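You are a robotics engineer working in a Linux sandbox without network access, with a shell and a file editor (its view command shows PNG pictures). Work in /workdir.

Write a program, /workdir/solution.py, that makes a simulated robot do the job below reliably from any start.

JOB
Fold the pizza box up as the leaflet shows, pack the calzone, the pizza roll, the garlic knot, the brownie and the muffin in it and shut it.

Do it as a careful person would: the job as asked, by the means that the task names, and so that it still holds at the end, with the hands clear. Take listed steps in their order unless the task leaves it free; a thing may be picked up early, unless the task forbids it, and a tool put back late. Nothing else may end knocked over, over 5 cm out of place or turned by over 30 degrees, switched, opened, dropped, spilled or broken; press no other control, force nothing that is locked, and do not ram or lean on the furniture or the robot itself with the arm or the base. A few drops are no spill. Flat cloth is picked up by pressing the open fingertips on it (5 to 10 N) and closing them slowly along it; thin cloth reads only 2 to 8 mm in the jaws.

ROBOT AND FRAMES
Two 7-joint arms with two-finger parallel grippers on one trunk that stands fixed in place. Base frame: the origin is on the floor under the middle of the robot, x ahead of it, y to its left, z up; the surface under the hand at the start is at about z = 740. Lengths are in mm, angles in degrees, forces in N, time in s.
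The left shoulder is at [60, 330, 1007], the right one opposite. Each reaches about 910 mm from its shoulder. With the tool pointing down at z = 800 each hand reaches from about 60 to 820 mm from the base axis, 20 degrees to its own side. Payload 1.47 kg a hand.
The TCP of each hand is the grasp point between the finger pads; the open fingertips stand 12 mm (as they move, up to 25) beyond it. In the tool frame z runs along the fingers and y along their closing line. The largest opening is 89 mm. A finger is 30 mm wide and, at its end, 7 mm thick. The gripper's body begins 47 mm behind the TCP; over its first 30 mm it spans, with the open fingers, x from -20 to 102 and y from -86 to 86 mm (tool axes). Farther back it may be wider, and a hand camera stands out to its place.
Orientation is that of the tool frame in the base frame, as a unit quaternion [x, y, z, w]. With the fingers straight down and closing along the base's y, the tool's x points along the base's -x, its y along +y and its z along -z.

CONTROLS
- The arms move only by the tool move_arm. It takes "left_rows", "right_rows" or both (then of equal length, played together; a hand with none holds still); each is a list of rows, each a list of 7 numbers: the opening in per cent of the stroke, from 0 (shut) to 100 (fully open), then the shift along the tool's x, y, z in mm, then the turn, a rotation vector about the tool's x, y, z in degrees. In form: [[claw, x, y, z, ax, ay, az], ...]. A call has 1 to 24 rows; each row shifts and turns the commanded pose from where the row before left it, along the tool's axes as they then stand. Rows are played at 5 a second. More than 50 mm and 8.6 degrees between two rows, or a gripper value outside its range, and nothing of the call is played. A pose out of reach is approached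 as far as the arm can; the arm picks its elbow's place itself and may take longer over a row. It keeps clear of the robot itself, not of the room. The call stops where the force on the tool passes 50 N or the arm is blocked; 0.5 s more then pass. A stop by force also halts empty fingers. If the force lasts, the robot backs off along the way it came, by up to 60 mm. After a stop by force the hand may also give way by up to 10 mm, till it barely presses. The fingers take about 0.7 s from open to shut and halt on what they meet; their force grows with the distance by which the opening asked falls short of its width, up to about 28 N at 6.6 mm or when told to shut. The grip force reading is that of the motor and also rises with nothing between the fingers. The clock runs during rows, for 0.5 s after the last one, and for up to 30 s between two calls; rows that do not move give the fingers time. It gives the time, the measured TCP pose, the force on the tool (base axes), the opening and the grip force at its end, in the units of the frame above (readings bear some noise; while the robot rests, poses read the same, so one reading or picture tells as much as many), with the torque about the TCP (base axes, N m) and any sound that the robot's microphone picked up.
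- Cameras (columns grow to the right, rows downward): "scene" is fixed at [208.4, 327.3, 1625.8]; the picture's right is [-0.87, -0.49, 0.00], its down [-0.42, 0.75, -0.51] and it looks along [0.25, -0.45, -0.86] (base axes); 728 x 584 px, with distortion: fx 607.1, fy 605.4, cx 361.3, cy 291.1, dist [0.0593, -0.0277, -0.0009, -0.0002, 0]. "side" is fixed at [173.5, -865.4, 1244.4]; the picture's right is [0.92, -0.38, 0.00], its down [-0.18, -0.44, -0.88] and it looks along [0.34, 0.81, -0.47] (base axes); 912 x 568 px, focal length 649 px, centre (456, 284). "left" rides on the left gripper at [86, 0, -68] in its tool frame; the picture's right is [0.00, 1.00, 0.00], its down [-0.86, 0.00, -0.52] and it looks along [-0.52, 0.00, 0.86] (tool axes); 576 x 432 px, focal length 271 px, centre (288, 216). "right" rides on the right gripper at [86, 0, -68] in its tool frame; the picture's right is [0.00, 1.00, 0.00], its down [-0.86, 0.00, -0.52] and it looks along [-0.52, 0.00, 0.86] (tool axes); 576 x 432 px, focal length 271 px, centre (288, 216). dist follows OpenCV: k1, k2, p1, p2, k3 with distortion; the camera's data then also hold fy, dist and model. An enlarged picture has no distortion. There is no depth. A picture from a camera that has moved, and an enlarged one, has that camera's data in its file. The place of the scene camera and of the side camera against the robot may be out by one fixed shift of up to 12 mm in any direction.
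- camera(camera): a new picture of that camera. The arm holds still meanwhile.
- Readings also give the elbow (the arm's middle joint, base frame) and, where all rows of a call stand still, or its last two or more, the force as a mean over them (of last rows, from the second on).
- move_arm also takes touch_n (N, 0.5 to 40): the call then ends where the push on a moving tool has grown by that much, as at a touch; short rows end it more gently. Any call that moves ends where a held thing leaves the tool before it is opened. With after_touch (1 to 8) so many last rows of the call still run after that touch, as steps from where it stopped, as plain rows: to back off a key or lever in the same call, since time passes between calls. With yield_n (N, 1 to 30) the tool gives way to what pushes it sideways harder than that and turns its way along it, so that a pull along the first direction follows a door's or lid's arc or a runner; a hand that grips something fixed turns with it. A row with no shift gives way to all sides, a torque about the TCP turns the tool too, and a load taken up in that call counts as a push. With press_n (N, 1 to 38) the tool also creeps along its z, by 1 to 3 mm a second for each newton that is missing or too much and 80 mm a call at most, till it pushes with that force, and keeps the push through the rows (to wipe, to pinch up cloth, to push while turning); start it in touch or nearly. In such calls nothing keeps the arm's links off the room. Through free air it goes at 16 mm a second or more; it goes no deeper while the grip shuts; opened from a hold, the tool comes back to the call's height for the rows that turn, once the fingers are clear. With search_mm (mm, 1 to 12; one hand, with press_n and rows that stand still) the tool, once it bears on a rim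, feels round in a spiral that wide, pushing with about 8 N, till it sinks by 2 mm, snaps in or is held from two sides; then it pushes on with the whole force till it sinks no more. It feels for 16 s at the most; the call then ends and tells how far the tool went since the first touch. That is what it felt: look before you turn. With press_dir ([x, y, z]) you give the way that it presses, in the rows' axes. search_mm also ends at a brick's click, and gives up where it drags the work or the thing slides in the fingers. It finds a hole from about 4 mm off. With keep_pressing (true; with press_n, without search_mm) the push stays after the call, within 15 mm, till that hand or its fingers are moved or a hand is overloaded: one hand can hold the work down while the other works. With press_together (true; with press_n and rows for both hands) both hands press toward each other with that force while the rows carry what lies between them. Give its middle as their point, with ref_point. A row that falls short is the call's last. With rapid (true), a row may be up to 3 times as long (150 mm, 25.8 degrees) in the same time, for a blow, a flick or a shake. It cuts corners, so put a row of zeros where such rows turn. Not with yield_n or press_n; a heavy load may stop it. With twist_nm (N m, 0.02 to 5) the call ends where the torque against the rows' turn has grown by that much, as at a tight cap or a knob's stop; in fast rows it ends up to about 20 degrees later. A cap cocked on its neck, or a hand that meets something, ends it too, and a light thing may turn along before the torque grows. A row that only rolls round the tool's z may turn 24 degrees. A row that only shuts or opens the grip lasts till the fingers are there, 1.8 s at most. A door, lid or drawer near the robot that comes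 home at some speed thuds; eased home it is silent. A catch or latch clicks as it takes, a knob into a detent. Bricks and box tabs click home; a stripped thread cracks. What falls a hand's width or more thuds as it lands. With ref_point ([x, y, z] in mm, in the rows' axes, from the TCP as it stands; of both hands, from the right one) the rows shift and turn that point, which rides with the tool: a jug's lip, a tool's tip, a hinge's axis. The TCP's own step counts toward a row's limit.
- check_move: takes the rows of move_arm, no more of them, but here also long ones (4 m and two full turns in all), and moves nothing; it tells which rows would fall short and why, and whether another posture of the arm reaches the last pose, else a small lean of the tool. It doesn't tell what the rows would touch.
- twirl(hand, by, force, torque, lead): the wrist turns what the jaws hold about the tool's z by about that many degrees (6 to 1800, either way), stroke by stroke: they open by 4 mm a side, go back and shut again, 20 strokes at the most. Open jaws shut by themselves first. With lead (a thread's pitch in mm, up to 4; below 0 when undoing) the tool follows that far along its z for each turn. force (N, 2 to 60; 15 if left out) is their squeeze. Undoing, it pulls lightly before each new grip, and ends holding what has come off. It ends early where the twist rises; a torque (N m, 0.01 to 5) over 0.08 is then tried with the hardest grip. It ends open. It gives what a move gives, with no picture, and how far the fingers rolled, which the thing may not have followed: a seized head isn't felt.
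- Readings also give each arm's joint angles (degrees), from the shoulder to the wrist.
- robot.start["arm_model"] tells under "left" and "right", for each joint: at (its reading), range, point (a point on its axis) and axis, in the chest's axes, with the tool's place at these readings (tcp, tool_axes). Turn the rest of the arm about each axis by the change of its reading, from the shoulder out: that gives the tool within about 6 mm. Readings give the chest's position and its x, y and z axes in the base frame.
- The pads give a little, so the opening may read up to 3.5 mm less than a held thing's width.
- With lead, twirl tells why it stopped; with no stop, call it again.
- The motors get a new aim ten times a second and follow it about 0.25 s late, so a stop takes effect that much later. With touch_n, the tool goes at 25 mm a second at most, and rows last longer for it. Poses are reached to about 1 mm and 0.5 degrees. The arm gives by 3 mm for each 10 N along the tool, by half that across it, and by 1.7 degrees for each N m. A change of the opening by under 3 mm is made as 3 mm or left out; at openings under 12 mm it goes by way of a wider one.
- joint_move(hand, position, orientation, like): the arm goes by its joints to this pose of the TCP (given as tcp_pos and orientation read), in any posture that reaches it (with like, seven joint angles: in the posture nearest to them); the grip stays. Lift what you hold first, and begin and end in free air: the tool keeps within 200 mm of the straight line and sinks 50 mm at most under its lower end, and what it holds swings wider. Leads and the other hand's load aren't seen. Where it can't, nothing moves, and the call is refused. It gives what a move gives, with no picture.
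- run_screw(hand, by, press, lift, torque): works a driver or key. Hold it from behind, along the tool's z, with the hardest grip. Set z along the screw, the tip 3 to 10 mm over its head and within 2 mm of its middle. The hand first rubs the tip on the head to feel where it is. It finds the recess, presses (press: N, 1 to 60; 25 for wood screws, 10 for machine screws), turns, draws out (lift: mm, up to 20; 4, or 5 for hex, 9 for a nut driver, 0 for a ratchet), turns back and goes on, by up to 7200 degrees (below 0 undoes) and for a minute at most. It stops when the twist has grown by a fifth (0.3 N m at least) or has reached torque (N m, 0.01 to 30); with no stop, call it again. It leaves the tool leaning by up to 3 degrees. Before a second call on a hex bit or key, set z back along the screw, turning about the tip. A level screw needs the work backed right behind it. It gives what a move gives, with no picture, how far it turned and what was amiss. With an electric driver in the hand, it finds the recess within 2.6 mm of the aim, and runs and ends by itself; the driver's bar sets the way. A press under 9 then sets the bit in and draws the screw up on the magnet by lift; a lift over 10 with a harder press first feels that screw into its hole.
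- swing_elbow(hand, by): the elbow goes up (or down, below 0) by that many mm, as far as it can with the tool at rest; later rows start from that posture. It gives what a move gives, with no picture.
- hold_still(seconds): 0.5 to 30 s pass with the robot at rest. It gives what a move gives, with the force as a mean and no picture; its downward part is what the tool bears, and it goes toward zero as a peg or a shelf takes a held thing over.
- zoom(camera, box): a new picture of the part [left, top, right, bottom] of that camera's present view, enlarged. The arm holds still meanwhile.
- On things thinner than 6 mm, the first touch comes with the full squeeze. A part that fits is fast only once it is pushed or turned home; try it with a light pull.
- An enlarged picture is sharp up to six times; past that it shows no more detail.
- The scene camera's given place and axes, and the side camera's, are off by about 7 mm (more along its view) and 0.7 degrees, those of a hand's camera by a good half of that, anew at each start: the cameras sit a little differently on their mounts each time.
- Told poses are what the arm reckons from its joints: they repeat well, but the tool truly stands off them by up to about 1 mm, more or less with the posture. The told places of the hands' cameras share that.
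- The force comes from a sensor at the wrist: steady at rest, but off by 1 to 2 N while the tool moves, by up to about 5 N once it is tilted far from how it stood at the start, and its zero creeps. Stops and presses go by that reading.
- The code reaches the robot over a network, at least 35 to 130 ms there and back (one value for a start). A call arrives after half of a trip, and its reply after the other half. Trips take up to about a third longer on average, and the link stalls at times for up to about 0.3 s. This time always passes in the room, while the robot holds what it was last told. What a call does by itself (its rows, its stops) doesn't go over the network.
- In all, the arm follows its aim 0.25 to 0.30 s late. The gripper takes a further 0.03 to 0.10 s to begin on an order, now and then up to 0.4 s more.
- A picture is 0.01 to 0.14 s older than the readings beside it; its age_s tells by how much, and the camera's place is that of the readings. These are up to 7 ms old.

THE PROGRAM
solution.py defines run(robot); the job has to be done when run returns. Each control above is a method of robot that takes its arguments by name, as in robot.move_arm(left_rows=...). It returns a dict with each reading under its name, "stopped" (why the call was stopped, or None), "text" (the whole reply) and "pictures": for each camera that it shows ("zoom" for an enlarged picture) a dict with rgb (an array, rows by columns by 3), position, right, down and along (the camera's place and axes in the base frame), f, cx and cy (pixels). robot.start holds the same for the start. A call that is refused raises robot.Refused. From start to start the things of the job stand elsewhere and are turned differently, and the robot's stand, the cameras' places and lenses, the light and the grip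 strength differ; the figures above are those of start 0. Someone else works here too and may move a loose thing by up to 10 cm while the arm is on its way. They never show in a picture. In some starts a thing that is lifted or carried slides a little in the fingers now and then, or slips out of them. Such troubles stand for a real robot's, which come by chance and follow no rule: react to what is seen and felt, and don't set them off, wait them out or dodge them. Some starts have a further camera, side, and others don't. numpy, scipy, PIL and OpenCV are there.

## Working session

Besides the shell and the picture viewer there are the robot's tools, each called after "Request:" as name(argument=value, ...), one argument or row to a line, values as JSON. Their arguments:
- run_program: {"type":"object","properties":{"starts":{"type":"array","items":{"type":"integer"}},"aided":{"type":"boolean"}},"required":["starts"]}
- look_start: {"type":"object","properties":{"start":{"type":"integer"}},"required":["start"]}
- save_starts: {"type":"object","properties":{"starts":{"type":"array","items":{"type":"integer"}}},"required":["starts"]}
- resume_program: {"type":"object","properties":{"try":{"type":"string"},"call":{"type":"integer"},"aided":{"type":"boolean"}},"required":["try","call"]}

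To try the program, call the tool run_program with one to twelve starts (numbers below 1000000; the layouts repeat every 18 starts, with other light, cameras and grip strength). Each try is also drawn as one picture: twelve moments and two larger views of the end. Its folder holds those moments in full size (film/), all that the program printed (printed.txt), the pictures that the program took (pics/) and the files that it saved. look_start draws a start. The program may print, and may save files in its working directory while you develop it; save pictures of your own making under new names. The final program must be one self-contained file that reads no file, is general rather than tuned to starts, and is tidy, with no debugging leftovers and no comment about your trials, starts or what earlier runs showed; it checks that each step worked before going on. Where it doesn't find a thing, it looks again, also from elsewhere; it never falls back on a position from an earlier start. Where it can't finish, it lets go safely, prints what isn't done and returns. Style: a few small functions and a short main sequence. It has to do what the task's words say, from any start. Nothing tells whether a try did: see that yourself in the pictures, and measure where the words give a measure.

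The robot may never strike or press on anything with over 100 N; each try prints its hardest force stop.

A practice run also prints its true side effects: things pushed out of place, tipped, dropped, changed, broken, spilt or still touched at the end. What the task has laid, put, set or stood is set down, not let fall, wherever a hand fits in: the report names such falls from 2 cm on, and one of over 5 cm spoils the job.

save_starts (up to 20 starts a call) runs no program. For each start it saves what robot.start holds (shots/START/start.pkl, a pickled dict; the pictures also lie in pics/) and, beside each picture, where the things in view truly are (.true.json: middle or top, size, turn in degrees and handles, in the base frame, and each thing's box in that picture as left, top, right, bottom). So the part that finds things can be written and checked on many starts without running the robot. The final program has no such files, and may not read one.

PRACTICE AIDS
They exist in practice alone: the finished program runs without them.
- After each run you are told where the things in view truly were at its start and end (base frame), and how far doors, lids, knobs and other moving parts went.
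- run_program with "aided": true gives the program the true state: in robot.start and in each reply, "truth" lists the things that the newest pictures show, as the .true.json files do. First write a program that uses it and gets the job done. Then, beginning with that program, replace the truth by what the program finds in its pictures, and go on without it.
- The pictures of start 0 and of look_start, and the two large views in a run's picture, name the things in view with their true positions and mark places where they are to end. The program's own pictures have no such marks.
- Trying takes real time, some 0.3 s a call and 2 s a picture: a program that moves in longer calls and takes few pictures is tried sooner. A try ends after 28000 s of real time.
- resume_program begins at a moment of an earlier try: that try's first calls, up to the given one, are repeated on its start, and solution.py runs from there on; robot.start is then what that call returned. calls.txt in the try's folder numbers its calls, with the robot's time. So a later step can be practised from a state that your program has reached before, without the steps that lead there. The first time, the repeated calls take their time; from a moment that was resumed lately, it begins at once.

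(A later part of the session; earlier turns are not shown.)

```bash
cd /workdir; cat src/b_see.py src/b_spot.py src/z_dev.py mk.py
```

```text
# ---------------------------------------------------------------- seeing the box

class Box:
    """The box's frame: u points away from the robot, v to the front wall, z up from the table."""

    def __init__(self, centre, yaw, tilt=0):
        """With a tilt, the box is tipped up on its front edge."""
        self.yaw, self.axes = yaw, rot(Z, yaw) @ rot(X, -tilt)
        self.centre = np.array([*centre[:2], TABLE]) + (rot(Z, yaw) - self.axes) @ (95.5 * Y)

    def at(self, u, v, z):
        return self.centre + self.axes @ [u, v, z]

    def local(self, point):
        return self.axes.T @ (np.asarray(point) - self.centre)

    def clearance(self, place):
        """How far the place (x, y) lies outside the walls."""
        return np.max(np.abs(self.local([*place, TABLE])[:2]) - [91, 96])


def outline(z, *segments):
    """Pairs of a point (u, v, z) and its outward normal along these edges of the far half and their mirror images."""
    half = []
    for u0, v0, u1, v1 in segments:
        length = np.hypot(u1 - u0, v1 - v0)
        normal = (v0 - v1) / length, (u1 - u0) / length, 0
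        half += [(point, normal) for point in np.linspace((u0, v0, z), (u1, v1, z), int(length / 7) + 1)]
    return np.r_[half, np.multiply(half, [-1, 1, 1])]


BLANK = outline(2, (4, 183, 27, 183), (36, 186, 59, 186), (68, 183, 78, 183), (81.8, 179, 84.1, 150),
                (95, 145.5, 115, 145.5), (119, 143, 126.7, 128.5), (128, 122, 128, 96), (130, 87, 130, -87),
                (128, -96, 128, -117), (126.7, -123.3, 119, -140), (117.5, -188, 117.5, -290),
                (77, -318, 67.5, -345), (62, -348, 4, -348))
NEAR_HALF = BLANK[BLANK[:, 0, 0] < 89]
RIM = outline(45, (4, 96, 82, 96), (90.5, 86, 90.5, -80))


class View:
    """A picture from a hand's camera; mount is the camera's error of place (mm) and turn (degrees)."""

    def __init__(self, picture, mount):
        told = np.column_stack([picture[name] for name in ("right", "down", "along")])
        self.position, self.axes = picture["position"] + told @ mount[:3], told @ rot(mount[3:], 1)
        self.picture = picture

    def pixels(self, points):
        seen = (points - self.position) @ self.axes
        middle = np.array([self.picture["cx"], self.picture["cy"]]) - 0.5
        return seen[..., :2] / np.maximum(seen[..., 2:], 1) * self.picture["f"] + middle

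    def sample(self, field, points):
        """The values of a picture-sized field at these points in the room; NaN outside the picture."""
        columns, rows = np.moveaxis(self.pixels(points), -1, 0)
        return ndimage.map_coordinates(field, [rows, columns], order=1, cval=np.nan)

    def tints(self, points):
        """log(red / green) and log(green / blue) at these points, which do not change with the light's strength."""
        logs = np.log(cv2.GaussianBlur(self.picture["rgb"].astype(np.float32), (0, 0), 1.0) + 4)
        return np.stack([self.sample(logs[..., i] - logs[..., i + 1], points) for i in (0, 1)], -1)

    def brownness(self):
        """High on card, low on the table, NaN on the black fingers."""
        red, _, blue = cv2.GaussianBlur(self.picture["rgb"].astype(np.float32), (0, 0), 0.8).transpose(2, 0, 1)
        return np.where(red > 0.3 * np.median(red), (red - blue) / (red + blue + 10), np.nan)


def placed(pose, points):
    """Points of the box's frame in the room, for the box's pose (x, y, yaw)."""
    return points @ rot(Z, pose[2]).T + [pose[0], pose[1], TABLE]


def rough_pose(view, shape, guess, span):
    """The pose within span (mm, degrees) of the guess with most brown inside the outline and least outside."""
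    field, (points, normals) = view.brownness(), shape[::2].swapaxes(0, 1)
    steps = np.arange(-span[0], span[0] + 1, 7)
    shifts = np.stack(np.meshgrid(steps, steps, [0]), -1).reshape(-1, 1, 3)
    best = []
    for yaw in guess[2] + np.arange(-span[1], span[1] + 1, 3):
        inside, outside = (view.sample(field, placed((*guess[:2], yaw), points + by * normals) + shifts)
                           for by in (-8, 8))
        scores = np.nansum(np.clip(inside - outside, -0.15, 0.15), axis=1)
        best.append((scores.max(), *(guess[:2] + shifts[scores.argmax(), 0, :2]), yaw))
    return np.array(max(best)[1:])


def edge_points(view, shape, pose, reach):
    """The outline's points with an edge of card within reach, that edge's pixels, and the normals there per mm."""
    points, normals = shape.swapaxes(0, 1)
    offsets = np.arange(-reach - 2, reach + 2.01, 0.25)
    profiles = view.sample(view.brownness(), placed(pose, points[:, None] + offsets[:, None] * normals[:, None]))
    falls = np.nan_to_num(profiles[:, :-16] - profiles[:, 16:])
    weights = np.maximum(falls - 0.6 * falls.max(axis=1, keepdims=True), 0) + 1e-9
    offset = weights @ offsets[8:-8] / weights.sum(axis=1)
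    good = (falls.max(axis=1) > 0.09) & np.isfinite(profiles).all(axis=1)
    found, aside, beyond = (view.pixels(placed(pose, points + offset[:, None] * normals + by))[good]
                            for by in (0, np.cross(Z, normals), normals))
    across = (aside - found)[:, ::-1] * [1, -1]
    return points[good], found, across / np.sum(across * (beyond - found), axis=1, keepdims=True)


def fit_pose(pictures, shape, pose, mount, calibrate):
    """Fits the outline to the pictures' edges. Gives the pose, the mount and the least share of it that was seen."""
    def misses(values):
        return [np.sum((View(picture, mount + values[3:]).pixels(placed(values[:3], points)) - found) * across, axis=1)
                for picture, (points, found, across) in zip(pictures, edges)]

    def costs(values):
        return np.r_[reach / 5 * np.arctan(np.concatenate(misses(values)) * 5 / reach), values[3:] * stiffness]

    stiffness = np.array([0.6, 0.6, 0.25, 10, 10, 20]) if calibrate else 100
    values = np.r_[pose, np.zeros(6)]
    for reach in (16, 8, 4):
        edges = [edge_points(View(picture, mount + values[3:]), shape, values[:3], reach) for picture in pictures]
        values = optimize.least_squares(costs, values).x
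    share = min(np.sum(np.abs(miss) < 1.5) for miss in misses(values)) / len(shape)
    return values[:3], mount + values[3:], share


# ---------------------------------------------------------------- seeing the food

Food = namedtuple("Food", "name width gap waist tint shape")
Sighting = namedtuple("Sighting", "score place yaw")
ARC = np.column_stack(cos_sin(np.arange(0, 361, 15)))
HALF_MOON, SQUARE, ROUND = ARC[:13] * [29, -29] + [0, 14.5], ARC[3::6] * 28, ARC * 22
FOODS = [Food("calzone", 28, 25, 7, (0.30, 0.45), HALF_MOON),
         Food("pizza roll", 44, 34.5, 11, (0.38, 0.43), ROUND),
         Food("garlic knot", 42, 39.3, 12, (0.205, 0.425), ROUND),
         Food("brownie", 40, 31.5, 18, (0.2, 0.04), SQUARE),
         Food("muffin", 45, 34.5, 18, (0.23, 0.495), ROUND)]


def stencil(shape, yaw):
    """A filter that takes the mean inside the turned shape less half the mean in a band round it."""
    inside = np.zeros((81 * 3, 81 * 3), np.uint8)
    cv2.fillPoly(inside, [np.round((shape @ rot(Z, yaw)[:2, :2].T + 40) * 3 + 1).astype(np.int32)], 1)
    band = (ndimage.distance_transform_edt(1 - inside) <= 15) - inside.astype(float)
    return 9 * cv2.resize(inside / inside.sum() - 0.5 * band / band.sum(), (81, 81), interpolation=cv2.INTER_AREA)


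def food_scores(food, tints):
    """How well the food's shape and colour fit at each place of a map of tints, and its best yaw there."""
    red, yellow = np.moveaxis(np.nan_to_num(tints), -1, 0)
    hue = yellow - 1.4 * red
    if food.shape is SQUARE:
        foodness = np.minimum((-hue - 0.08) / 0.06, (0.24 - yellow) / 0.06)
    else:
        foodness = np.maximum((yellow - 0.35) / 0.06, np.minimum((hue - 0.05) / 0.05, (yellow - 0.25) / 0.05))
    yaws = np.arange(0, 1 if food.shape is ROUND else 90 if food.shape is SQUARE else 360, 5)
    fits = np.array([cv2.filter2D(np.clip(foodness, 0, 1), -1, stencil(food.shape, yaw)) for yaw in yaws])
    mean = np.dstack([cv2.GaussianBlur(part, (0, 0), 6) for part in (red, yellow)])
    return fits.max(axis=0) - 2 * np.linalg.norm(mean - food.tint, axis=2), yaws[fits.argmax(axis=0)]


def spot_foods(view, grey, foods, middle, span, level):
    """The foods seen within span of the middle, by name, if they lie at that level over the table."""
    grid = np.stack(np.meshgrid(*[np.arange(m - s, m + s) for m, s in zip(middle, span)], TABLE + level), -1)[:, :, 0]
    maps = {food.name: food_scores(food, view.tints(grid + food.waist * Z) - grey) for food in foods}
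    seen = {}
    while maps:
        name = max(maps, key=lambda n: maps[n][0].max())
        scores, yaws = maps.pop(name)
        at = np.unravel_index(scores.argmax(), scores.shape)
        if scores[at] > 0.4:
            seen[name] = Sighting(scores[at], grid[at][:2], yaws[at])
            for others, _ in maps.values():
                others[np.linalg.norm(grid - grid[at], axis=2) < 28] = 0
    return seen


class Eye:
    """The left hand's camera and what it has found out: its own errors and where the box is."""

    def __init__(self, arms):
        self.arms, self.mount, self.grey, self.box = arms, np.zeros(6), np.zeros(2), None

    def view(self):
        return View(self.arms.call("camera", camera="left")["pictures"]["left"], self.mount)

    @staticmethod
    def stand(point, yaw, tilt=31):
        """The hand's pose with the camera at that point; at a tilt of 31 degrees it looks straight down."""
        axes = rot(Z, yaw) @ rot(Y, tilt) @ DOWN
        return point - axes @ [86, 0, -68], axes, 100

    def look_from(self, point, yaw, tilt=31):
        stand = self.stand(np.array(point, float), yaw, tilt)
        hover(self.arms, "left", stand, 100)
        if abs(self.arms.now["left_joint angles"][2]) > 60:
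            print('   rejump', self.arms.now["left_joint angles"])  # DEV
            self.arms.jump("left", *stand[:2])
        return self.view()

    def survey(self):
        """Finds the flat blank from three sides, which also shows how the camera sits on its mount."""
        self.arms.jump("left", *self.stand(np.array([360, -60, 1060]), 10, 20)[:2])
        for shift in ([0, 0, 0], [0, 40, 50], [-30, -30, 20]):
            stands = ([360, -60, 1060], 10, 20), ([430, -110, 1090], 180), ([430, -120, 1060], 90)
            views = [self.look_from(np.add(point, shift), *turn) for point, *turn in stands]
            pose = rough_pose(views[1], BLANK, np.array([430, -130, 0]), (160, 45))
            pose, mount, share = fit_pose([view.picture for view in views], BLANK, pose, self.mount, True)
            note(self, 'survey', pose, share, mount)  # DEV
            if share > 0.25:
                self.mount, self.box = mount, Box(pose, pose[2])
                self.grey = np.nanmedian(views[1].tints(placed(pose, BLANK[:, 0] + 20 * BLANK[:, 1])), axis=0)
                return
        raise Failed("the blank was not found")

    def find_box(self, shape, u=0, v=0, yaw=90):
        """Finds the box anew from over its point (u, v); gives the last view."""
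        guess = np.r_[self.box.centre[:2], self.box.yaw]
        for aside, height in ((0, 290), (30, 350), (-20, 400)):
            view = self.look_from(self.box.at(u, v + aside, height), yaw + self.box.yaw)
            pose, _, share = fit_pose([view.picture], shape, rough_pose(view, shape, guess, (112, 15)), self.mount, False)
            note(self, 'find', pose, share)  # DEV
            if share > 0.3:
                self.box = Box(pose, pose[2])
                return view
        raise Failed("the box was not found")

    def sees_card(self, view, *points):
        """For each of these points of the box's frame, whether the view shows card there rather than table."""
        return np.sum(view.tints(np.array([self.box.at(*point) for point in points])) - self.grey, axis=1) > 0.2

    def foods(self, view, foods, middle, span, level=12, within=np.inf):
        seen = spot_foods(view, self.grey, foods, middle, span, level)
        note_foods(self, seen, foods, view, middle, span, level)  # DEV
        return {name: s for name, s in seen.items() if np.linalg.norm(s.place - middle) < within}


# DEV harness
import json
np.set_printoptions(precision=1, suppress=True, linewidth=200)
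CAMS = {}
import builtins
def print(*a):
    with open('log.txt', 'a') as f: builtins.print(*a, file=f)
    if str(a[0]).startswith(('FAILED', 'Not done', 'Done')) or str(a[1:2]) == "('end',)": builtins.print(*a)
def truth(r, name):
    for t in r.get('truth', []):
        if t['name'] == name: return t
def snap(arms, cam, P, mm=300, tag=''):
    if cam in HANDS: r = arms.robot.zoom(camera=cam, box=[0, 0, 576, 432]); return tell(r, tag)
    if cam not in CAMS: CAMS[cam] = arms.robot.start['pictures'].get(cam) or arms.robot.camera(camera=cam)['pictures'][cam]
    p = CAMS[cam]; H, W = p['rgb'].shape[:2]; d = np.asarray(P, float) - p['position']; z = d @ np.array(p['along'])
    c = np.array([p['cx'] + p['f'] * (d @ np.array(p['right'])) / z, p['cy'] + p['f'] * (d @ np.array(p['down'])) / z])
    w = min(mm * p['f'] / np.linalg.norm(d) / 2, W / 2); h = w * H / W
    c = np.clip(c, [w, h], [W - w, H - h])
    r = arms.robot.zoom(camera=cam, box=[int(c[0] - w), int(c[1] - h), int(c[0] + w), int(c[1] + h)])
    return tell(r, tag)
def tell(r, tag):
    b = truth(r, 'pizza box')
    sh = lambda n: ''.join(x[0] for x in n[10:].split()) if ' ' in n[10:] else n[10:]
    print('   ', tag, b and (b['centre'], b['yaw'], b['tilt']), ' '.join('%s=%.0f' % (sh(t['name']), t['now']) for t in r.get('truth', []) if 'now' in t and abs(t['now']) > 1.5))
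    B = Box(b['centre'], b['yaw'] % 360 - 180) if b else FOR_FAR_WING
    l = next((t for t in r.get('truth', []) if t['name'][10:] == 'lid'), None)
    if l and b:
        c = B.local(l['centre']); a = np.radians(l['now'])
        print('        bw~%.0f lid %.0f' % (np.degrees(np.arctan2(c[2] - 1.5, -(c[1] + 94)) - np.arctan2(89 * np.sin(a), 43 + 89 * np.cos(a))), l['now']))
    LIDLOG and print('       ', ' '.join('%s%s' % (sh(t['name']), np.round(B.local(t['centre'])).astype(int)) for t in r.get('truth', []) if t['name'][10:] in ('lid', 'lid flap', 'back wall', 'left lid wing', 'right lid wing')))
    return r
LIDLOG = False
STEP = ['']
ELBOW = ()
VIEW = ['side', (0, 0, 20), 400]
def log(arms, tag, edge=None, pic=False, hand=None, box=None):
    h = hand or edge.hand; box = box or edge.box; o = OTHER[h]
    print(tag, 'p', box.local(arms.pose(h)[0]), 'e', box.axes.T @ (arms.pose(h)[0] - arms.aim[h][0]), 'F', box.axes.T @ arms.force(h), 'w', arms.width(h), 'O', box.axes.T @ arms.force(o), *(ELBOW and ('Rel', arms.now['right_elbow'])))
    if pic and (PICS is True or PICS and STEP[0] in PICS): snap(arms, VIEW[0], box.at(*VIEW[1]), VIEW[2])
def note(eye, tag, pose, share, mount=''):
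    b = truth(eye.arms.now, 'pizza box')
    print('   ', tag, pose, 'share %.2f' % share, mount, b and ('err', pose - np.r_[b['centre'][:2], b['yaw'] % 360 - 180]))
def note_foods(eye, seen, foods, view, middle, span, level):
    out = []
    for f in foods:
        t = truth(eye.arms.now, f.name); s = seen.get(f.name)
        if s: out.append('%s %.2f %s%s' % (f.name[-4:], s.score, np.round(s.place - t['centre'][:2]) if t else ('at', s.place), ' %d' % ((s.yaw - t['yaw'] + 45) % 90 - 45) if t and f.shape is not ROUND else ''))
        elif t: out.append(f.name[-4:] + ' --')
    print('    foods', eye.arms.robot.n, ' | '.join(out))
    keep('foods', eye, view, foods=[f.name for f in foods], middle=middle, span=span, level=level)
def keep(tag, eye, view, **more):
    import pickle
    pickle.dump(dict(picture=view.picture, mount=eye.mount, grey=eye.grey, box=np.r_[eye.box.centre[:2], eye.box.yaw], truth=eye.arms.now.get('truth', []), **more), open('%s_%03d.pkl' % (tag, eye.arms.robot.n), 'wb'))
class Count:
    def __init__(s, robot, n): s.r = robot; s.n = n; s.start = robot.start; s.Refused = robot.Refused
    def __getattr__(s, k):
        f = getattr(s.r, k)
        def g(**kw):
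            s.n += 1; r = f(**kw)
            if r.get('stopped') and 'touch_n' not in kw: print('STOPPED', r['stopped'])
            t = r.get('text', '')
            for l in t.split('\n'):
                if 'out of reach' in l: print('REACH', l[:11], l[l.find('can:') + 4:][:130])
            for w in ('click', 'thud', 'crack', 'tear'):
                if w in t: print('SOUND', [l for l in t.split('\n') if w in l]); break
            return r
        return g
def mark(arms, eye, name):
    st = {'n': arms.robot.n, 't': arms.now['clock'], 'aim': {h: [np.round(a[0], 3).tolist(), np.round(a[1], 6).tolist(), a[2]] for h, a in arms.aim.items()},
          'mount': list(map(float, eye.mount)), 'grey': list(map(float, eye.grey)), 'box': eye.box and [*map(float, eye.box.centre[:2]), float(eye.box.yaw)]}
    open('state_%s.json' % name, 'w').write(json.dumps(st))
    print('==', name, 'call', arms.robot.n, 't', arms.now['clock'])
def run(robot):
    STATE = STATES and min(STATES, key=lambda s: abs(s.get('t', 0) - robot.start['clock']) * ('t' in s) + sum(np.linalg.norm(np.subtract(s['aim'][h][0], robot.start[h + '_tcp_pos'])) for h in HANDS))
    if STATE: print('state', STATE['n'], STATE['box'])
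    arms = Arms(Count(robot, STATE['n'] if STATE else 0)); eye = Eye(arms)
    if STATE:
        arms.aim = {h: (np.array(a[0]), Rotation.from_matrix(a[1]).as_matrix(), a[2]) for h, a in STATE['aim'].items()}
        eye.mount, eye.grey, eye.box = np.array(STATE['mount']), np.array(STATE['grey']), STATE['box'] and Box(STATE['box'], STATE['box'][2])
    for name in STEPS:
        mark(arms, eye, name); STEP[0] = name
        try: globals()[name](arms, eye)
        except Failed as e: print('FAILED', name, e); return
        except Exception:
            import traceback; print('FAILED', name, traceback.format_exc()[-700:]); return
        finally: tell(arms.robot.camera(camera='side' if 'side' in robot.start['pictures'] else 'scene'), 'after')
    mark(arms, eye, 'end')
#!/usr/bin/env python3
"""mk.py step1,step2 [run-number state-name] [--nopics]: builds a dev solution.py"""
import sys,glob,json
a=[x for x in sys.argv[1:] if not x.startswith('--')]
ALL='find_blank raise_far_wall draw_home raise_near_wall fold_ears raise_front_wall lock_front_wall raise_back_wall fold_far_wing fold_near_wing fold_flap pack tuck_flap guide_wings press_lid'.split()
steps=a[0].split(','); st=None
if '..' in a[0]:
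    p,q=a[0].split('..'); steps=ALL[ALL.index(p) if p else 0:ALL.index(q)+1 if q else None]
if len(a)>1:
    st=[]; name=a[2] if len(a)>2 else steps[0]
    for one in a[1].split(','):
        for d in sorted(glob.glob('runs/%03d_*%s'%(int(one.split(':')[0]),'start'+one.split(':')[1] if ':' in one else ''))):
            f=glob.glob(d+'/**/state_%s.json'%name,recursive=True)
            if f: st.append(json.load(open(f[0]))); print('resume',d[5:],st[-1]['n'])
s=''.join(open(f).read() for f in sorted(glob.glob('src/[a-z]_*.py')) if 'main' not in f)
open('solution.py','w').write(s+'STEPS=%r\nSTATES=%r\nPICS=%r\n'%(steps,st,next((x[7:].split(',') for x in sys.argv if x.startswith('--pics=')),'--nopics' not in sys.argv)))
```

```bash
cd /workdir; cat src/d_lid.py src/e_food.py src/f_shut.py; cat st.sh sm.sh zm.sh
```

```text
# ---------------------------------------------------------------- the lid

FOR_FAR_WING, FOR_NEAR_WING, FOR_SHUTTING = Box((410, -95), 5), Box((445, -105), 16), Box((440, -75), -3)
REST = 38


class Lid:
    """The lid's frame for given angles of the back wall and of the lid: u, along the lid, into its inner face."""

    def __init__(self, box, back, lid=0):
        cos, sin = cos_sin(back)
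        self.hinge = box.at(0, -94 - 43 * cos, 1.5 + 43 * sin)
        self.axes = box.axes @ rot(X, -back - lid) @ np.diag([1, -1, 1])

    def at(self, u, along, inward):
        return self.hinge + self.axes @ [u, along, inward]

    def pose(self, point, approach, closing, claw):
        """A pose from vectors in the lid's frame; the fingers point along approach, tool y along closing."""
        z, y = self.axes @ approach, self.axes @ closing
        return tip_pose(self.at(*point), np.column_stack([np.cross(y, z), y, z]), claw)

    def on_wing(self, side, angle, claw=0, back=0):
        """The grip on the front end of a wing folded by that angle, or that much short of it."""
        cos, sin = cos_sin(angle)
        out, normal = np.array([side * cos, 0, sin]), np.array([-side * sin, 0, cos])
        approach = -0.94 * Y - 0.342 * out
        return self.pose(side * 84.5 * X + 142 * Y + 21 * out - back * approach, approach, -normal, claw)

    def on_flap(self, angle, claw=0, back=0):
        cos, sin = cos_sin(angle)
        out = np.array([0, cos, sin])
        return self.pose(178 * Y + (15 + back) * out, -out, np.array([0, sin, -cos]), claw)

    def on_end(self, along):
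        """The firm grip on the lid's front end with the flap folded onto it."""
        return self.pose((0, along, 3.5), -Y, -Z, 0)

    def astride(self, outer, inner):
        """The pose over the lid's front end with the ends of the two pads at these (along, inward) points."""
        span = np.r_[0, np.subtract(inner, outer)]
        opening = np.linalg.norm(span)
        return self.pose(np.r_[0, outer] + span / 2, np.cross(X, span) / opening, -span / opening, opening / MM_PER_CLAW)


def on_front(box, claw=0, z=9):
    return Edge(box, "left", Y, 180).pose(90.5, z, claw, finger=0)


def take_front_wall(arms, eye):
    hover(arms, "left", on_front(eye.box, 30), 80)
    arms.pinch("left", on_front(eye.box), "the front wall", 7, 12)


def raise_back_wall(arms, eye):
    """Tips the box up so that the right hand gets round the lid's far wing, and swings the lid upright by it."""
    VIEW[0] = 'right'  # DEV
    eye.find_box(RIM, -20, 10, 180)
    take_front_wall(arms, eye)
    box = eye.box = FOR_FAR_WING
    tipped = [Box(box.centre, box.yaw, tilt) for tilt in (25, 17, 8, 0)]
    lid = Lid(tipped[0], -2.2, -1.4)
    hover(arms, "right", lid.on_wing(1, 0, 50, 70), 220)
    arms.work("left", on_front(box), on_front(tipped[0]), step=15)
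    log(arms, 'tilted', hand='left', box=box, pic=True)  # DEV
    arms.work("right", lid.on_wing(1, 0, 50), step=20)
    arms.pinch("right", lid.on_wing(1, 0), "the far wing")
    log(arms, 'grip', hand='right', box=box, pic=True)  # DEV
    arms.move({"left": [on_front(b) for b in tipped[1:]],
               "right": [Lid(b, a).on_wing(1, 0) for b, a in zip(tipped[1:], (8, 20, 32))]}, 15)
    log(arms, 'flat', hand='right', box=box, pic=True)  # DEV
    arms.work("right", *[Lid(box, a).on_wing(1, 0) for a in (42, 52, 61, 70, 79, 88)], step=20)
    log(arms, 'up', hand='right', box=box, pic=True)  # DEV


def fold_wing(arms, box, side, back):
    lid = Lid(box, back)
    arms.work("right", *[lid.on_wing(side, a) for a in range(15, 106, 15)])
    log(arms, 'rolled', hand='right', box=box, pic=True)  # DEV
    arms.call("hold_still", seconds=6)
    arms.work("right", *[Lid(box, b).on_wing(side, a) for a, b in np.linspace((105, back), (60, REST), 5)[1:]], step=20)
    log(arms, 'back', hand='right', box=box, pic=True)  # DEV
    lid = Lid(box, REST)
    arms.work("right", lid.on_wing(side, 60, 25))
    arms.work("right", lid.on_wing(side, 60, 25, 80), step=25)
    log(arms, 'free', hand='right', box=box, pic=True)  # DEV


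def fold_far_wing(arms, eye):
    fold_wing(arms, eye.box, 1, 88)


def fold_near_wing(arms, eye):
    VIEW[0] = 'right'  # DEV
    box = eye.box = FOR_NEAR_WING
    lid = Lid(box, REST)
    arms.move({"left": [on_front(box)], "right": [lid.on_wing(-1, 0, 80, 90)]})
    arms.travel("right", lid.on_wing(-1, 0, 80, 90))
    log(arms, 'before', hand='right', box=box, pic=True)  # DEV
    arms.work("right", lid.on_wing(-1, 0, 80), step=25)
    arms.pinch("right", lid.on_wing(-1, 0), "the near wing")
    log(arms, 'grip', hand='right', box=box, pic=True)  # DEV
    arms.work("right", *[Lid(box, a).on_wing(-1, 0) for a in (48, 58, 68)], step=20)
    fold_wing(arms, box, -1, 68)


def fold_flap(arms, eye):
    VIEW[0] = 'right'  # DEV
    box = eye.box
    lid = Lid(box, REST)
    arms.travel("right", lid.on_flap(0, 80, 70))
    log(arms, 'before', hand='right', box=box, pic=True)  # DEV
    arms.work("right", lid.on_flap(0, 80), step=25)
    arms.pinch("right", lid.on_flap(0), "the flap")
    log(arms, 'grip', hand='right', box=box, pic=True)  # DEV
    arms.work("right", *[Lid(box, b).on_flap(a) for a, b in np.linspace((0, REST), (120, 15), 9)[1:]])
    log(arms, 'bent', hand='right', box=box, pic=True)  # DEV
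    arms.call("hold_still", seconds=4)
    arms.work("right", *[Lid(box, b).on_flap(a) for a, b in np.linspace((120, 15), (68, REST), 4)[1:]], step=20)
    arms.work("right", lid.on_flap(68, 30))
    arms.work("right", lid.on_flap(68, 30, 50), step=25)
    log(arms, 'free', hand='right', box=box, pic=True)  # DEV


def tuck_flap(arms, eye):
    """Backs the lid with one finger while the other folds the flap right over, and starts the lid's hinge."""
    VIEW[0] = 'side'; VIEW[1] = (0, -100, 100); VIEW[2] = 500  # DEV
    take_front_wall(arms, eye)
    box = eye.box = FOR_SHUTTING
    arms.work("left", on_front(box))
    lid = Lid(box, 27)
    arms.jump("right", *lid.astride((250, -25), (250, 55))[:2])
    arms.travel("right", lid.astride((235, -25), (235, 55)))
    arms.work("right", lid.astride((160, -25), (160, 55)), step=20)
    log(arms, 'astride', hand='right', box=box, pic=True)  # DEV
    arms.work("right", *[Lid(box, back).astride((160, -1.5), (160, 68)) for back in (30, 40, 48)], step=20)
    log(arms, 'lifted', hand='right', box=box, pic=False)  # DEV
    lid = Lid(box, 48)
    way = [(166, (205, 55)), (168, (199, 25)), (166, (180, 27)), (160, (164, 22)), (150, (150, 14)), (143, (143, 10.5))]
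    arms.work("right", *[lid.astride((along, -1.5), inner) for along, inner in way[:2]], step=10)
    arms.work("right", *[lid.astride((along, -1.5), inner) for along, inner in way[2:]], step=6)
    arms.pinch("right", lid.on_end(143), "the lid", 5, 16)
    log(arms, 'tuck', hand='right', box=box, pic=True)  # DEV
    arms.work("right", *[Lid(box, back).on_end(143) for back in range(58, 89, 10)], step=20)
    log(arms, 'upright', hand='right', box=box, pic=True)  # DEV
    arms.swing_elbow("right", 1120)
    arms.work("left", on_front(box, 30))
    hover(arms, "left", (box.at(-140, 250, 150), *arms.aim["left"][1:]))
    arms.work("right", *[Lid(box, 88, a).on_end(146) for a in range(10, 41, 10)], step=15)
    log(arms, 'hinge', hand='right', box=box, pic=True)  # DEV
    arms.call("hold_still", seconds=6)


# ---------------------------------------------------------------- packing

PLACES = [(0, 0), (-47, -42), (47, -42), (-47, 38), (47, 38), (0, 45), (0, -48), (-50, 0), (50, 0)]


def look_for_food(eye, foods):
    """Looks over the board and the table round the box, from one place after another, for the first of the foods."""
    for point in ([430, 200, 1040], [430, 100, 1080], [350, 200, 1020], [510, 200, 1020]):
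        seen = eye.foods(eye.look_from(point, 90), foods, (440, 130), (190, 210))
        seen = {name: s for name, s in seen.items() if eye.box.clearance(s.place) > 8}
        if foods[0].name in seen and seen[foods[0].name].score > 0.55:
            return seen
    return {}


def look_in_box(eye, foods):
    """The places (u, v) of those of the foods that are in the box, by name."""
    seen = eye.foods(eye.find_box(RIM, -20, 10, 180), foods, eye.box.centre[:2], (100, 100), 3)
    return {name: eye.box.local([*s.place, TABLE])[:2] for name, s in seen.items()
            if eye.box.clearance(s.place) < -15}


def grip_axes(box, food, seen):
    """Tool axes that suit the food's shape and leave the fingers room beside its neighbours and the box."""
    def room(yaw):
        fingers = [place + way * (food.width / 2 + 14) * np.array(cos_sin(yaw + 90)) for way in (1, -1)]
        others = [s.place for name, s in seen.items() if name != food.name]
        return min(23, *map(box.clearance, fingers), *[np.linalg.norm(f - o) - 22 for f in fingers for o in others])

    _, place, yaw = seen[food.name]
    every = 30 if food.shape is ROUND else 90 if food.shape is SQUARE else 180
    yaws = sorted(np.arange((yaw - 90) % every + 90, 270, every), key=lambda y: abs(y - 185))
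    return join([0, 0, max(yaws, key=room)])


def holds_food(arms):
    return arms.now["left_gripper_force"] > 2.4


def pick(arms, eye, food, seen, look_again):
    """Takes hold of the food with about 4 N, unless it is no longer there. Tells whether that worked."""
    place, claw = seen[food.name].place, (food.width + 17) / MM_PER_CLAW
    hover(arms, "left", tip_pose([*place, TABLE + 50], grip_axes(eye.box, food, seen), claw), 85)
    if look_again and not eye.foods(eye.view(), [food], place, (40, 40), within=10):
        return False
    arms.touch("left", -52 * Z, 3)
    print('   floor', arms.aim["left"][0][2] - TABLE, arms.force("left"))  # DEV
    if arms.aim["left"][0][2] > TABLE + 40:
        return False
    arms.work("left", arms.shifted("left", 6 * Z))
    for gap in (food.gap, food.gap - 3.5, food.gap - 7):
        arms.work("left", *[arms.shifted("left", claw=gap / MM_PER_CLAW)] * 3)
        print('   gap', gap, arms.width("left"), arms.now["left_gripper_force"])  # DEV
        if holds_food(arms):
            return True
    return False


def put(arms, box, place):
    """Carries the held food low over the front wall and sets it down there. Tells whether it arrived."""
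    (position, held, claw), axes = arms.aim["left"], join([0, 0, box.yaw + 180])
    way = [tip_pose([*position[:2], TABLE + (50 if box.clearance(position[:2]) > 50 else 58)], held, claw)]
    way += [tip_pose(box.at(place[0], v, z), axes, claw)
            for v, z in ((160, way[0][0][2] - TABLE - 24), (135, 58), (46, 58), (max(place[1], 30), 36),
                         (place[1], 36), (place[1], 15))]
    stopped = arms.move({"left": way}, 20, carrying=True)
    print('   carried', stopped, arms.width("left"), arms.now["left_gripper_force"], arms.force("left"))  # DEV
    if not holds_food(arms):
        return False
    arms.touch("left", Z * (TABLE + 30 - arms.aim["left"][0][2]), 3)
    return not stopped


def pack(arms, eye):
    arms.work("left", on_front(eye.box, 30))
    packed = look_in_box(eye, [])
    for index, food in enumerate(FOODS):
        for attempt in range(7):
            seen = look_for_food(eye, FOODS[index:])
            place = max(PLACES, key=lambda p: min([58] + [np.hypot(*(p - q)) for q in packed.values()]))
            held = food.name in seen and pick(arms, eye, food, seen, attempt % 3 < 2)
            if held and put(arms, eye.box, place):
                packed[food.name] = np.array(place)
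            arms.work("left", arms.shifted("left", claw=max(arms.aim["left"][2], (food.width + 6) / MM_PER_CLAW)))
            if food.name not in packed and (held or not seen):
                packed.update(look_in_box(eye, FOODS[:index + 1]))
            if food.name in packed:
                break
        else:
            raise Failed(f"the {food.name} is not in the box")
    look_in_box(eye, FOODS)


# ---------------------------------------------------------------- shutting

def at_wing(box, hand, lid, out, lift=0):
    """The pose with a fingertip's corner that far out beside the hand's wing; the other left finger lies on the lid."""
    side, lid = SIDE[hand], Lid(box, 88, lid)
    axes = box.axes @ rot(X, 22 * side) @ rot(Y, 22 * side) @ join([0, 0, 50 if hand == "left" else -180])
    claw = (22.5 + lift) / (axes[:, 1] @ lid.axes[:, 2]) / MM_PER_CLAW if hand == "left" else 0
    return tip_pose(lid.at(side * out, 120, 21) + 15 * axes[:, 0], axes, claw, 1)


def guide_wings(arms, eye):
    """Squeezes both wings in and leads the lid down by them until they are inside the side walls."""
    VIEW[0] = 'scene'; VIEW[1] = (0, -20, 80); VIEW[2] = 450  # DEV
    box = eye.box

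    def both(*way, step=8):
        """Moves both hands along the way and tells how hard the one that does most presses down."""
        stopped = arms.move({hand: [at_wing(box, hand, *place) for place in way] for hand in HANDS}, step)
        log(arms, 'arc %s' % (way[-1],), hand='right', box=box, pic=True)  # DEV
        return np.inf if stopped else max(arms.force(hand)[2] for hand in HANDS)

    arms.travel("left", at_wing(box, "left", 40, 180, 10))
    arms.travel("left", at_wing(box, "left", 40, 104, 10), at_wing(box, "left", 40, 104), step=12)
    log(arms, 'holds', hand='left', box=box, pic=False)  # DEV
    lid = Lid(box, 88, 40)
    arms.work("right", lid.astride((143, -12), (143, 50)), lid.astride((185, -20), (205, 45)), step=20)
    hover(arms, "right", at_wing(box, "right", 40, 122), 260)
    log(arms, 'beside', hand='right', box=box, pic=True)  # DEV
    for out in (72, 67):
        both((40, 102), (40, out), step=6)
        if both((50, out), (60, out)) < 13 and both((68, out), (75, out)) < 13:
            break
        both((50, out), (40, out))
    else:
        raise Failed("the lid's wings do not go inside the walls")
    both((75, out, 10), (75, 100, 10))
    arms.work("right", at_wing(box, "right", 75, 125))
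    arms.travel("right", arms.shifted("right", box.axes @ [0, -100, 100]))


def feel_lid(arms, box, first, last):
    """Lowers the shut left fingers onto the lid between these heights and gives the height where they touch."""
    arms.travel("left", tip_pose(box.at(0, 50, first), box.axes @ DOWN, 0))
    if not arms.touch("left", (last - first) * Z):
        raise Failed("the lid is not where it should be")
    log(arms, 'felt', hand='left', box=box, pic=True)  # DEV
    return arms.pose("left")[0][2] - 24.4 - TABLE


def press_lid(arms, eye):
    """Presses the lid home and feels whether it stays there."""
    VIEW[0] = 'scene'; VIEW[1] = (0, -20, 80); VIEW[2] = 450  # DEV
    box = eye.box
    rise(arms, "left", 240)
    if feel_lid(arms, box, 215, 65) > 125:
        raise Failed("the lid has sprung open")
    for seconds in (6, 15):
        if arms.move({"left": [tip_pose(box.at(0, 50, 43), box.axes @ DOWN, 0)]}, step=4, touch_n=14):
            raise Failed("something keeps the lid from shutting")
        log(arms, 'press', hand='left', box=box, pic=True)  # DEV
        arms.call("hold_still", seconds=seconds)
        rise(arms, "left", 110)
        arms.call("hold_still", seconds=4)
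        if feel_lid(arms, box, 75, 35) < 49:
            return rise(arms, "left", 200)
    raise Failed("the lid does not stay shut")
#!/bin/bash
# st.sh run step [starts...]: short log of one step
r=$1; st=$2; shift; shift
for d in runs/$(printf %03d $r)_*; do [ -n "$1" ] && [[ ! " $* " =~ " ${d##*start} " ]] && continue; echo "## $d"; sed -n "/== $st/,/ after /p" $d/log.txt | python3 -c "
import sys,re
t=sys.stdin.read()
t=re.sub(r'\n     \(',' (',t); t=re.sub(r'(-?\d+\.\d*)',lambda m:str(round(float(m[1]))),t); t=re.sub(r' +',' ',t).replace('[ ','[').replace(' ]',']')
t=re.sub(r' [lr]be=\d+','',t); t=re.sub(r'STOPPED.*left the tool.*','(left tool)',t); t=re.sub(r'\n +bw~-?0 lid -?0','',t)
if '$BOX'=='': t=re.sub(r'(?<!after) \(\[\d+, -?\d+, \d+\], -?\d+, \d+\)','',t)
print('\n'.join(l[:150] for l in t.rstrip().split('\n')[1:]))"; done
#!/bin/bash
# sm.sh run: one-screen summary
for d in runs/$(printf %03d $1)_*; do echo "## $d: $(grep '^==' $d/log.txt | tail -1)"; grep -E "FAILED|REACH|SHORT|refused|rejump|Not done" $d/log.txt | cut -c1-170 | head -${2:-8}; grep STOPPED $d/log.txt | grep -v "left the tool" | cut -c1-150 | head -4;  grep after $d/log.txt | tail -1 | sed 's/\.0//g; s/  */ /g' | cut -c1-170; done
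#!/bin/bash
# montage of zooms of last run: zm.sh cols width [first last] [run]
d=${5:-$(ls -d runs/*|tail -1)}
fs=($(ls $d/pics/*zoom.png)); n=${#fs[@]}; a=${3:-0}; b=${4:-$n}
python3 mont.py v/a.png $1 $2 ${fs[@]:$a:$((b-a))}
```

```bash
cd /workdir; ./st.sh 74 lock_front 54; BOX=1 ./st.sh 74 raise_front 57
```

```text
## runs/074_start54
roll p [52 109 62] e [0 2 1] F [1 2 0] w 39 O [-1 -2 21] lfe=83 wt=19 iw=77 fw=69 rs=77 ls=76
roll p [52 100 63] e [-1 -2 6] F [-1 0 7] w 36 O [-1 -2 21] lfe=95 wt=17 iw=82 fw=78 rs=77 ls=77
roll p [52 91 64] e [-1 -9 16] F [-4 -6 18] w 35 O [0 -2 20] lfe=105 wt=16 iw=87 fw=85 rs=81 ls=81
(left tool)
roll p [51 101 41] e [-2 -4 3] F [-2 -6 4] w 30 O [-1 0 22] lfe=90 wt=29 iw=131 fw=90 rs=89 ls=89
roll p [51 97 42] e [-2 -3 2] F [-3 -5 3] w 23 O [-1 0 22] lfe=90 wt=30 iw=131 fw=90 rs=89 ls=89
pinch p [52 94 40] e [0 -2 3] F [-1 -4 4] w 15 O [-1 0 22] lfe=90 wt=37 iw=130 fw=91 ls=89 rs=89
down p [52 95 37] e [0 4 6] F [-6 5 13] w 9 O [-1 0 22] lfe=90 wt=58 iw=122 fw=91 ls=90 rs=90
seat p [-66 78 69] e [0 0 2] F [-2 -3 8] w 0 O [-1 2 10] lfe=90 rfe=90 wt=60 iw=120 fw=91 rs=90 ls=90
seat p [-66 78 69] e [0 1 3] F [-5 -6 16] w 0 O [-2 2 10] lfe=90 rfe=90 wt=60 iw=119 fw=91 rs=90 ls=90
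ease p [-65 80 69] e [0 2 3] F [-4 -3 14] w 0 O [0 -1 -1] lfe=90 rfe=90 wt=62 iw=114 fw=90 rs=90 ls=90
seat p [-65 80 68] e [1 2 4] F [-5 -4 20] w 0 O [0 1 -1] lfe=90 rfe=90 wt=68 iw=109 fw=90 rs=89 ls=89
seat p [-64 80 68] e [1 2 6] F [-7 -6 26] w 0 O [-1 2 -1] lfe=90 rfe=90 wt=70 iw=106 fw=90 rs=89 ls=89
seat p [-64 81 68] e [1 3 8] F [-9 -7 33] w 0 O [0 2 -1] lfe=90 rfe=90 wt=70 iw=106 fw=90 rs=89 ls=89
open p [-64 82 68] e [2 4 8] F [-7 -4 30] w 0 O [0 0 -1] lfe=90 rfe=90 wt=70 iw=106 fw=90 rs=89 ls=89
hold p [0 -49 18] e [2 1 6] F [0 -1 16] w 89 O [0 0 -1]
roll p [52 108 61] e [0 1 0] F [0 2 -1] w 42 O [0 -1 16] lfe=88 wt=34 iw=68 fw=74 rs=79 ls=79
roll p [52 102 61] e [0 -2 4] F [-1 0 3] w 35 O [0 -1 15] lfe=95 wt=34 iw=68 fw=80 rs=80 ls=80
(left tool)
roll p [53 98 52] e [0 -2 2] F [0 -2 2] w 32 O [-2 0 19] lfe=89 wt=39 iw=91 fw=82 rs=87 ls=87
roll p [52 97 47] e [0 -1 0] F [1 -4 0] w 28 O [-2 0 19] lfe=89 wt=45 iw=102 fw=86 rs=89 ls=89
roll p [52 98 43] e [0 0 0] F [0 -3 0] w 23 O [-2 0 19] lfe=90 wt=52 iw=109 fw=88 rs=88 ls=88
pinch p [52 96 38] e [0 0 0] F [0 -3 2] w 11 O [-2 0 19] lfe=90 wt=57 iw=120 fw=90 rs=88 ls=88
down p [53 95 37] e [1 4 6] F [-5 6 13] w 9 O [-2 0 19] lfe=90 wt=60 iw=119 fw=91 rs=88 ls=88
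seat p [-66 78 69] e [0 0 1] F [-3 -3 10] w 0 O [-1 2 9] lfe=90 wt=61 iw=118 rfe=90 fw=90 rs=88 ls=88
seat p [-66 79 69] e [0 1 3] F [-4 -5 16] w 0 O [-1 2 9] lfe=90 wt=62 rfe=90 iw=118 fw=90 rs=88 ls=88
ease p [-65 79 68] e [1 2 2] F [-2 -2 11] w 0 O [0 -1 -1] lfe=90 wt=68 iw=107 rfe=90 fw=90 rs=88 ls=88
seat p [-64 80 68] e [1 2 4] F [-4 -4 18] w 0 O [1 -1 -1] lfe=90 wt=68 iw=107 rfe=90 fw=90 rs=88 ls=88
seat p [-64 80 68] e [1 3 6] F [-6 -5 25] w 0 O [1 1 -1] lfe=90 wt=70 rfe=90 iw=105 fw=90 rs=88 ls=88
seat p [-64 81 68] e [1 4 8] F [-8 -6 33] w 0 O [2 2 -2] lfe=90 wt=70 rfe=90 iw=105 fw=90 rs=88 ls=88
open p [-64 82 68] e [1 4 8] F [-6 -4 30] w 0 O [0 0 -1] lfe=90 wt=70 iw=105 rfe=90 fw=90 rs=88 ls=88
hold p [0 -48 18] e [3 1 6] F [0 -1 16] w 89 O [0 0 -1]
roll p [52 107 61] e [0 0 0] F [-1 0 -1] w 41 O [0 0 16] lfe=85 wt=36 iw=68 fw=71 rs=80 ls=80
roll p [52 102 62] e [0 -2 4] F [-2 -1 4] w 35 O [0 0 15] lfe=91 wt=32 iw=72 fw=76 rs=80 ls=80
(left tool)
roll p [52 98 53] e [0 -3 3] F [0 -4 3] w 33 O [-1 0 19] lfe=89 wt=40 iw=91 fw=80 rs=89 ls=89
roll p [52 96 46] e [0 -3 1] F [2 -5 0] w 29 O [-1 0 19] lfe=89 wt=42 iw=108 fw=87 rs=89 ls=89
roll p [52 98 43] e [0 -1 0] F [0 -4 0] w 22 O [-1 0 19] lfe=90 wt=52 iw=114 fw=89 rs=89 rfe=90
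pinch p [51 94 37] e [-1 -2 0] F [-1 -4 2] w 11 O [-1 0 19] lfe=90 wt=59 iw=118 fw=90 rs=88 ls=88
down p [52 93 36] e [0 2 5] F [-6 3 12] w 9 O [0 0 18] lfe=90 wt=61 iw=118 fw=90 rs=88 ls=88
seat p [-66 78 70] e [-1 0 2] F [-2 -2 9] w 0 O [-2 1 9] lfe=90 wt=62 iw=118 fw=90 rfe=90 rs=88 ls=88
seat p [-66 79 69] e [0 1 3] F [-4 -5 16] w 0 O [-3 2 10] lfe=90 wt=62 iw=117 fw=90 rfe=90 rs=88 ls=88
ease p [-65 79 69] e [0 1 3] F [-3 -2 13] w 0 O [-2 1 -1] lfe=90 wt=67 iw=109 fw=90 rfe=90 rs=88 ls=88
seat p [-65 80 68] e [0 2 4] F [-5 -5 22] w 0 O [1 1 -1] lfe=90 wt=70 iw=107 fw=90 rfe=90 rs=88 ls=88
seat p [-65 81 68] e [1 3 6] F [-6 -6 26] w 0 O [2 1 -1] lfe=90 wt=70 iw=107 fw=90 rfe=90 rs=88 ls=88
seat p [-65 81 68] e [1 3 8] F [-8 -6 33] w 0 O [2 1 -1] lfe=90 wt=70 iw=107 fw=90 rfe=90 rs=88 ls=88
open p [-64 82 68] e [1 4 8] F [-6 -4 30] w 0 O [0 0 -1] lfe=90 iw=107 wt=70 fw=90 rfe=90 rs=88 ls=88
hold p [0 -48 18] e [2 1 6] F [1 1 15] w 89 O [0 0 -1]
FAILED lock_front_wall the tabs did not click into their slots
 after ([441, -159, 741], 175, 0) iw=71 rs=80 wt=38 lfe=80 ls=80 fw=52
## runs/074_start57
arc -1 p [2 158 26] e [2 8 0] F [-2 14 6] w 55 O [-2 -3 22]
arc 11 p [2 157 37] e [2 8 -1] F [1 10 1] w 54 O [-2 -4 22]
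arc 23 p [2 153 49] e [2 8 -2] F [-1 11 2] w 54 O [-2 -4 22]
arc 35 p [2 148 61] e [2 8 -1] F [-1 11 3] w 54 O [-2 -4 22]
arc 47 p [0 134 74] e [0 1 0] F [0 0 0] w 52 O [-2 -4 22]
pried p [1 167 63] e [1 1 0] F [0 0 0] w 52 O [-2 -4 22]
under p [1 142 19] e [1 7 -1] F [0 9 0] w 89 O [-2 -4 22]
up p [2 100 100] e [2 2 1] F [0 3 1] w 45 O [-2 -5 22]
grip p [0 118 80] e [0 2 1] F [-2 3 3] w 4 O [-2 -4 22]
STOPPED stopped in row 6 (left hand): the force on the tool passed its limit at 52 N (the readings are from after the stop); the commanded pose is now
```

```bash
cd /workdir; grep -n "STOPPED" runs/074_start57/log.txt | cut -c1-600; tail -5 runs/074_start57/log.txt | cut -c1-300;  ./st.sh 74 lock_front 40 44; ls runs/074_start57 runs/074_start57/film
```

```text
52:STOPPED stopped in row 6 (left hand): the force on the tool passed its limit at 52 N (the readings are from after the stop); the commanded pose is now the measured one
up p [ 1.6 99.6 99.5] e [1.6 2.4 0.9] F [0.1 3.4 0.9] w 45.2 O [-1.9 -4.6 22. ]
grip p [  0.5 117.7  80.3] e [0.5 1.8 1.2] F [-1.5  3.4  2.6] w 4.4 O [-1.8 -4.5 22. ]
STOPPED stopped in row 6 (left hand): the force on the tool passed its limit at 52 N (the readings are from after the stop); the commanded pose is now the measured one
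FAILED raise_front_wall the left hand was stopped: stopped in row 6 (left hand): the force on the tool passed its limit at 52 N (the readings are from after the stop); the commanded pose is now the measured one
    after ([431.0, -168.0, 741.0], 175.0, 0) wt=62 fw=4 rbe=81 lbe=84 rs=79 rfe=82 ls=77
## runs/074_start40
roll p [52 107 62] e [0 0 0] F [-2 1 -1] w 39 O [-1 -2 21] lfe=85 wt=20 iw=74 fw=74 rs=78 ls=76
roll p [52 101 63] e [-1 -4 6] F [-3 -1 6] w 37 O [-2 -2 21] lfe=91 wt=18 iw=81 fw=77 rs=78 ls=77
(left tool)
roll p [52 94 56] e [0 -8 7] F [-3 -8 9] w 34 O [-2 -1 22] lfe=88 wt=22 iw=99 fw=81 rs=85 ls=85
(left tool)
roll p [51 101 42] e [-1 -3 0] F [-2 -6 2] w 28 O [-1 2 21] lfe=90 wt=29 iw=131 fw=90 rs=89 ls=89
roll p [52 98 43] e [-2 -1 0] F [-2 -4 2] w 23 O [-1 2 21] lfe=90 wt=30 iw=130 fw=90 rs=89 ls=89
pinch p [52 95 38] e [0 -1 1] F [-2 -3 4] w 14 O [-1 2 21] lfe=90 wt=40 iw=129 fw=91 ls=89 rs=89
down p [53 95 37] e [1 4 5] F [-6 6 14] w 9 O [0 1 20] lfe=90 wt=58 iw=121 fw=91 ls=90 rs=90
seat p [-65 78 70] e [1 0 2] F [-3 -3 9] w 0 O [0 1 9] lfe=90 rfe=90 wt=60 iw=119 fw=91 rs=90 ls=90
seat p [-65 78 69] e [1 0 3] F [-5 -4 16] w 0 O [0 2 10] lfe=90 rfe=90 wt=61 iw=119 fw=91 rs=90 ls=90
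ease p [-64 78 69] e [1 1 3] F [-3 -2 14] w 0 O [-1 2 0] lfe=90 rfe=90 wt=62 iw=115 fw=90 rs=90 ls=90
seat p [-64 79 68] e [2 1 4] F [-5 -4 19] w 0 O [1 1 0] lfe=90 rfe=90 wt=69 iw=110 fw=90 rs=89 ls=89
seat p [-64 79 68] e [2 2 6] F [-7 -5 26] w 0 O [2 2 0] lfe=90 rfe=90 wt=70 iw=108 fw=90 rs=89 ls=89
seat p [-64 80 68] e [2 2 8] F [-10 -7 34] w 0 O [2 3 0] lfe=90 rfe=90 wt=70 iw=108 fw=90 rs=89 ls=89
open p [-63 81 68] e [2 4 8] F [-7 -3 30] w 0 O [0 0 0] lfe=90 rfe=90 wt=70 iw=108 fw=90 rs=89 ls=89
hold p [1 -50 19] e [2 1 6] F [0 -1 14] w 89 O [0 0 0]
roll p [52 108 61] e [0 1 0] F [-1 1 -2] w 40 O [0 0 14] lfe=88 wt=35 iw=69 fw=73 rs=80 ls=80
roll p [52 102 61] e [0 -2 3] F [-1 0 1] w 36 O [0 0 14] lfe=95 wt=34 iw=69 fw=79 rs=80 ls=80
(left tool)
roll p [52 98 54] e [0 -2 3] F [-1 -5 3] w 32 O [-2 1 18] lfe=89 wt=36 iw=91 fw=83 rs=86 ls=86
roll p [52 98 46] e [0 0 0] F [0 -4 0] w 28 O [-2 1 18] lfe=89 wt=47 iw=106 fw=88 rs=88 ls=88
roll p [52 97 44] e [0 1 0] F [-1 -2 2] w 22 O [-2 1 18] lfe=90 wt=50 iw=113 fw=89 rs=88 ls=88
pinch p [52 96 37] e [0 0 0] F [1 -5 2] w 11 O [-2 2 18] lfe=90 wt=58 iw=119 fw=90 rs=88 ls=88
down p [53 94 37] e [1 3 5] F [-6 6 13] w 9 O [0 1 15] lfe=90 wt=61 iw=119 fw=90 rs=88 ls=88
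seat p [-66 78 70] e [0 0 2] F [-2 -3 8] w 0 O [-2 1 10] lfe=90 wt=61 iw=118 rfe=90 fw=90 rs=88 ls=88
seat p [-66 78 70] e [0 0 4] F [-5 -4 16] w 0 O [0 1 8] lfe=90 wt=62 iw=118 rfe=90 fw=90 rs=88 ls=88
ease p [-65 79 69] e [0 1 3] F [-3 -2 13] w 0 O [1 0 0] lfe=90 wt=65 iw=110 rfe=90 fw=90 rs=88 ls=88
seat p [-65 79 69] e [1 1 5] F [-5 -4 18] w 0 O [2 2 0] lfe=90 rfe=90 wt=69 iw=111 fw=90 rs=88 ls=88
seat p [-65 79 68] e [1 1 6] F [-6 -6 23] w 0 O [2 2 0] lfe=90 rfe=90 wt=80 iw=100 fw=90 rs=89 ls=89
SOUND ['heard: click, click']
seat p [-64 80 67] e [1 2 8] F [-8 -7 31] w 0 O [2 2 0] lfe=90 rfe=90 wt=81 iw=100 fw=90 rs=89 ls=89
open p [-64 81 67] e [1 3 8] F [-7 -4 28] w 0 O [0 0 0] lfe=90 rfe=90 wt=81 iw=98 fw=89 rs=89 ls=89
 after ([439, -157, 742], 175, 0) lfe=90 wt=81 iw=98 fw=89 ls=89 rfe=90
## runs/074_start44
roll p [54 108 64] e [2 1 3] F [2 4 2] w 42 O [-1 -2 22] lfe=86 wt=45 iw=34 fw=79 rs=78 ls=78
roll p [54 102 64] e [4 -2 9] F [2 2 11] w 40 O [-1 -3 21] lfe=92 wt=39 iw=50 fw=84 rs=78 ls=78
roll p [54 98 56] e [6 -2 12] F [5 0 12] w 39 O [-1 -3 21] lfe=93 wt=58 iw=66 fw=89 rs=85 ls=85
roll p [54 96 55] e [8 -2 16] F [4 3 20] w 38 O [-1 -3 21] lfe=93 wt=59 fw=91 iw=82 rs=86 ls=86
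roll p [54 98 50] e [10 0 17] F [6 4 20] w 38 O [-1 -3 21] lfe=92 wt=66 fw=91 iw=95 rs=87 ls=87
pinch p [54 99 44] e [2 3 7] F [-4 9 12] w 38 O [-1 -3 21] lfe=92 wt=71 fw=91 iw=100 rs=88 ls=88
down p [55 97 31] e [3 6 0] F [2 9 1] w 47 O [-1 -4 22] lfe=92 fw=91 iw=100 wt=71 rs=88 ls=88
SOUND ['heard: click, click']
seat p [-65 80 74] e [1 2 6] F [-8 -7 28] w 0 O [4 2 -3] lfe=90 rfe=90 fw=90 iw=99 wt=81 rs=89 ls=89
ease p [-64 80 74] e [1 3 6] F [-7 -6 27] w 0 O [4 1 -3] lfe=90 rfe=90 fw=90 iw=99 wt=81 rs=89 ls=89
open p [-64 80 74] e [1 3 6] F [-6 -5 26] w 0 O [5 1 -3] lfe=90 rfe=90 fw=90 iw=99 wt=81 rs=89 ls=89
 after ([429, -171, 742], 175, 0) lfe=90 fw=90 iw=99 wt=81 ls=89 rfe=90
runs/074_start57:
calls.txt
film
film.png
log.txt
pics
printed.txt
solution.py
state_draw_home.json
state_find_blank.json
state_fold_ears.json
state_raise_far_wall.json
state_raise_front_wall.json
state_raise_near_wall.json

runs/074_start57/film:
00_0s.png
01_15s.png
02_35s.png
03_47s.png
04_65s.png
05_83s.png
06_101s.png
07_120s.png
08_138s.png
09_156s.png
10_186s.png
11_203s.png
```

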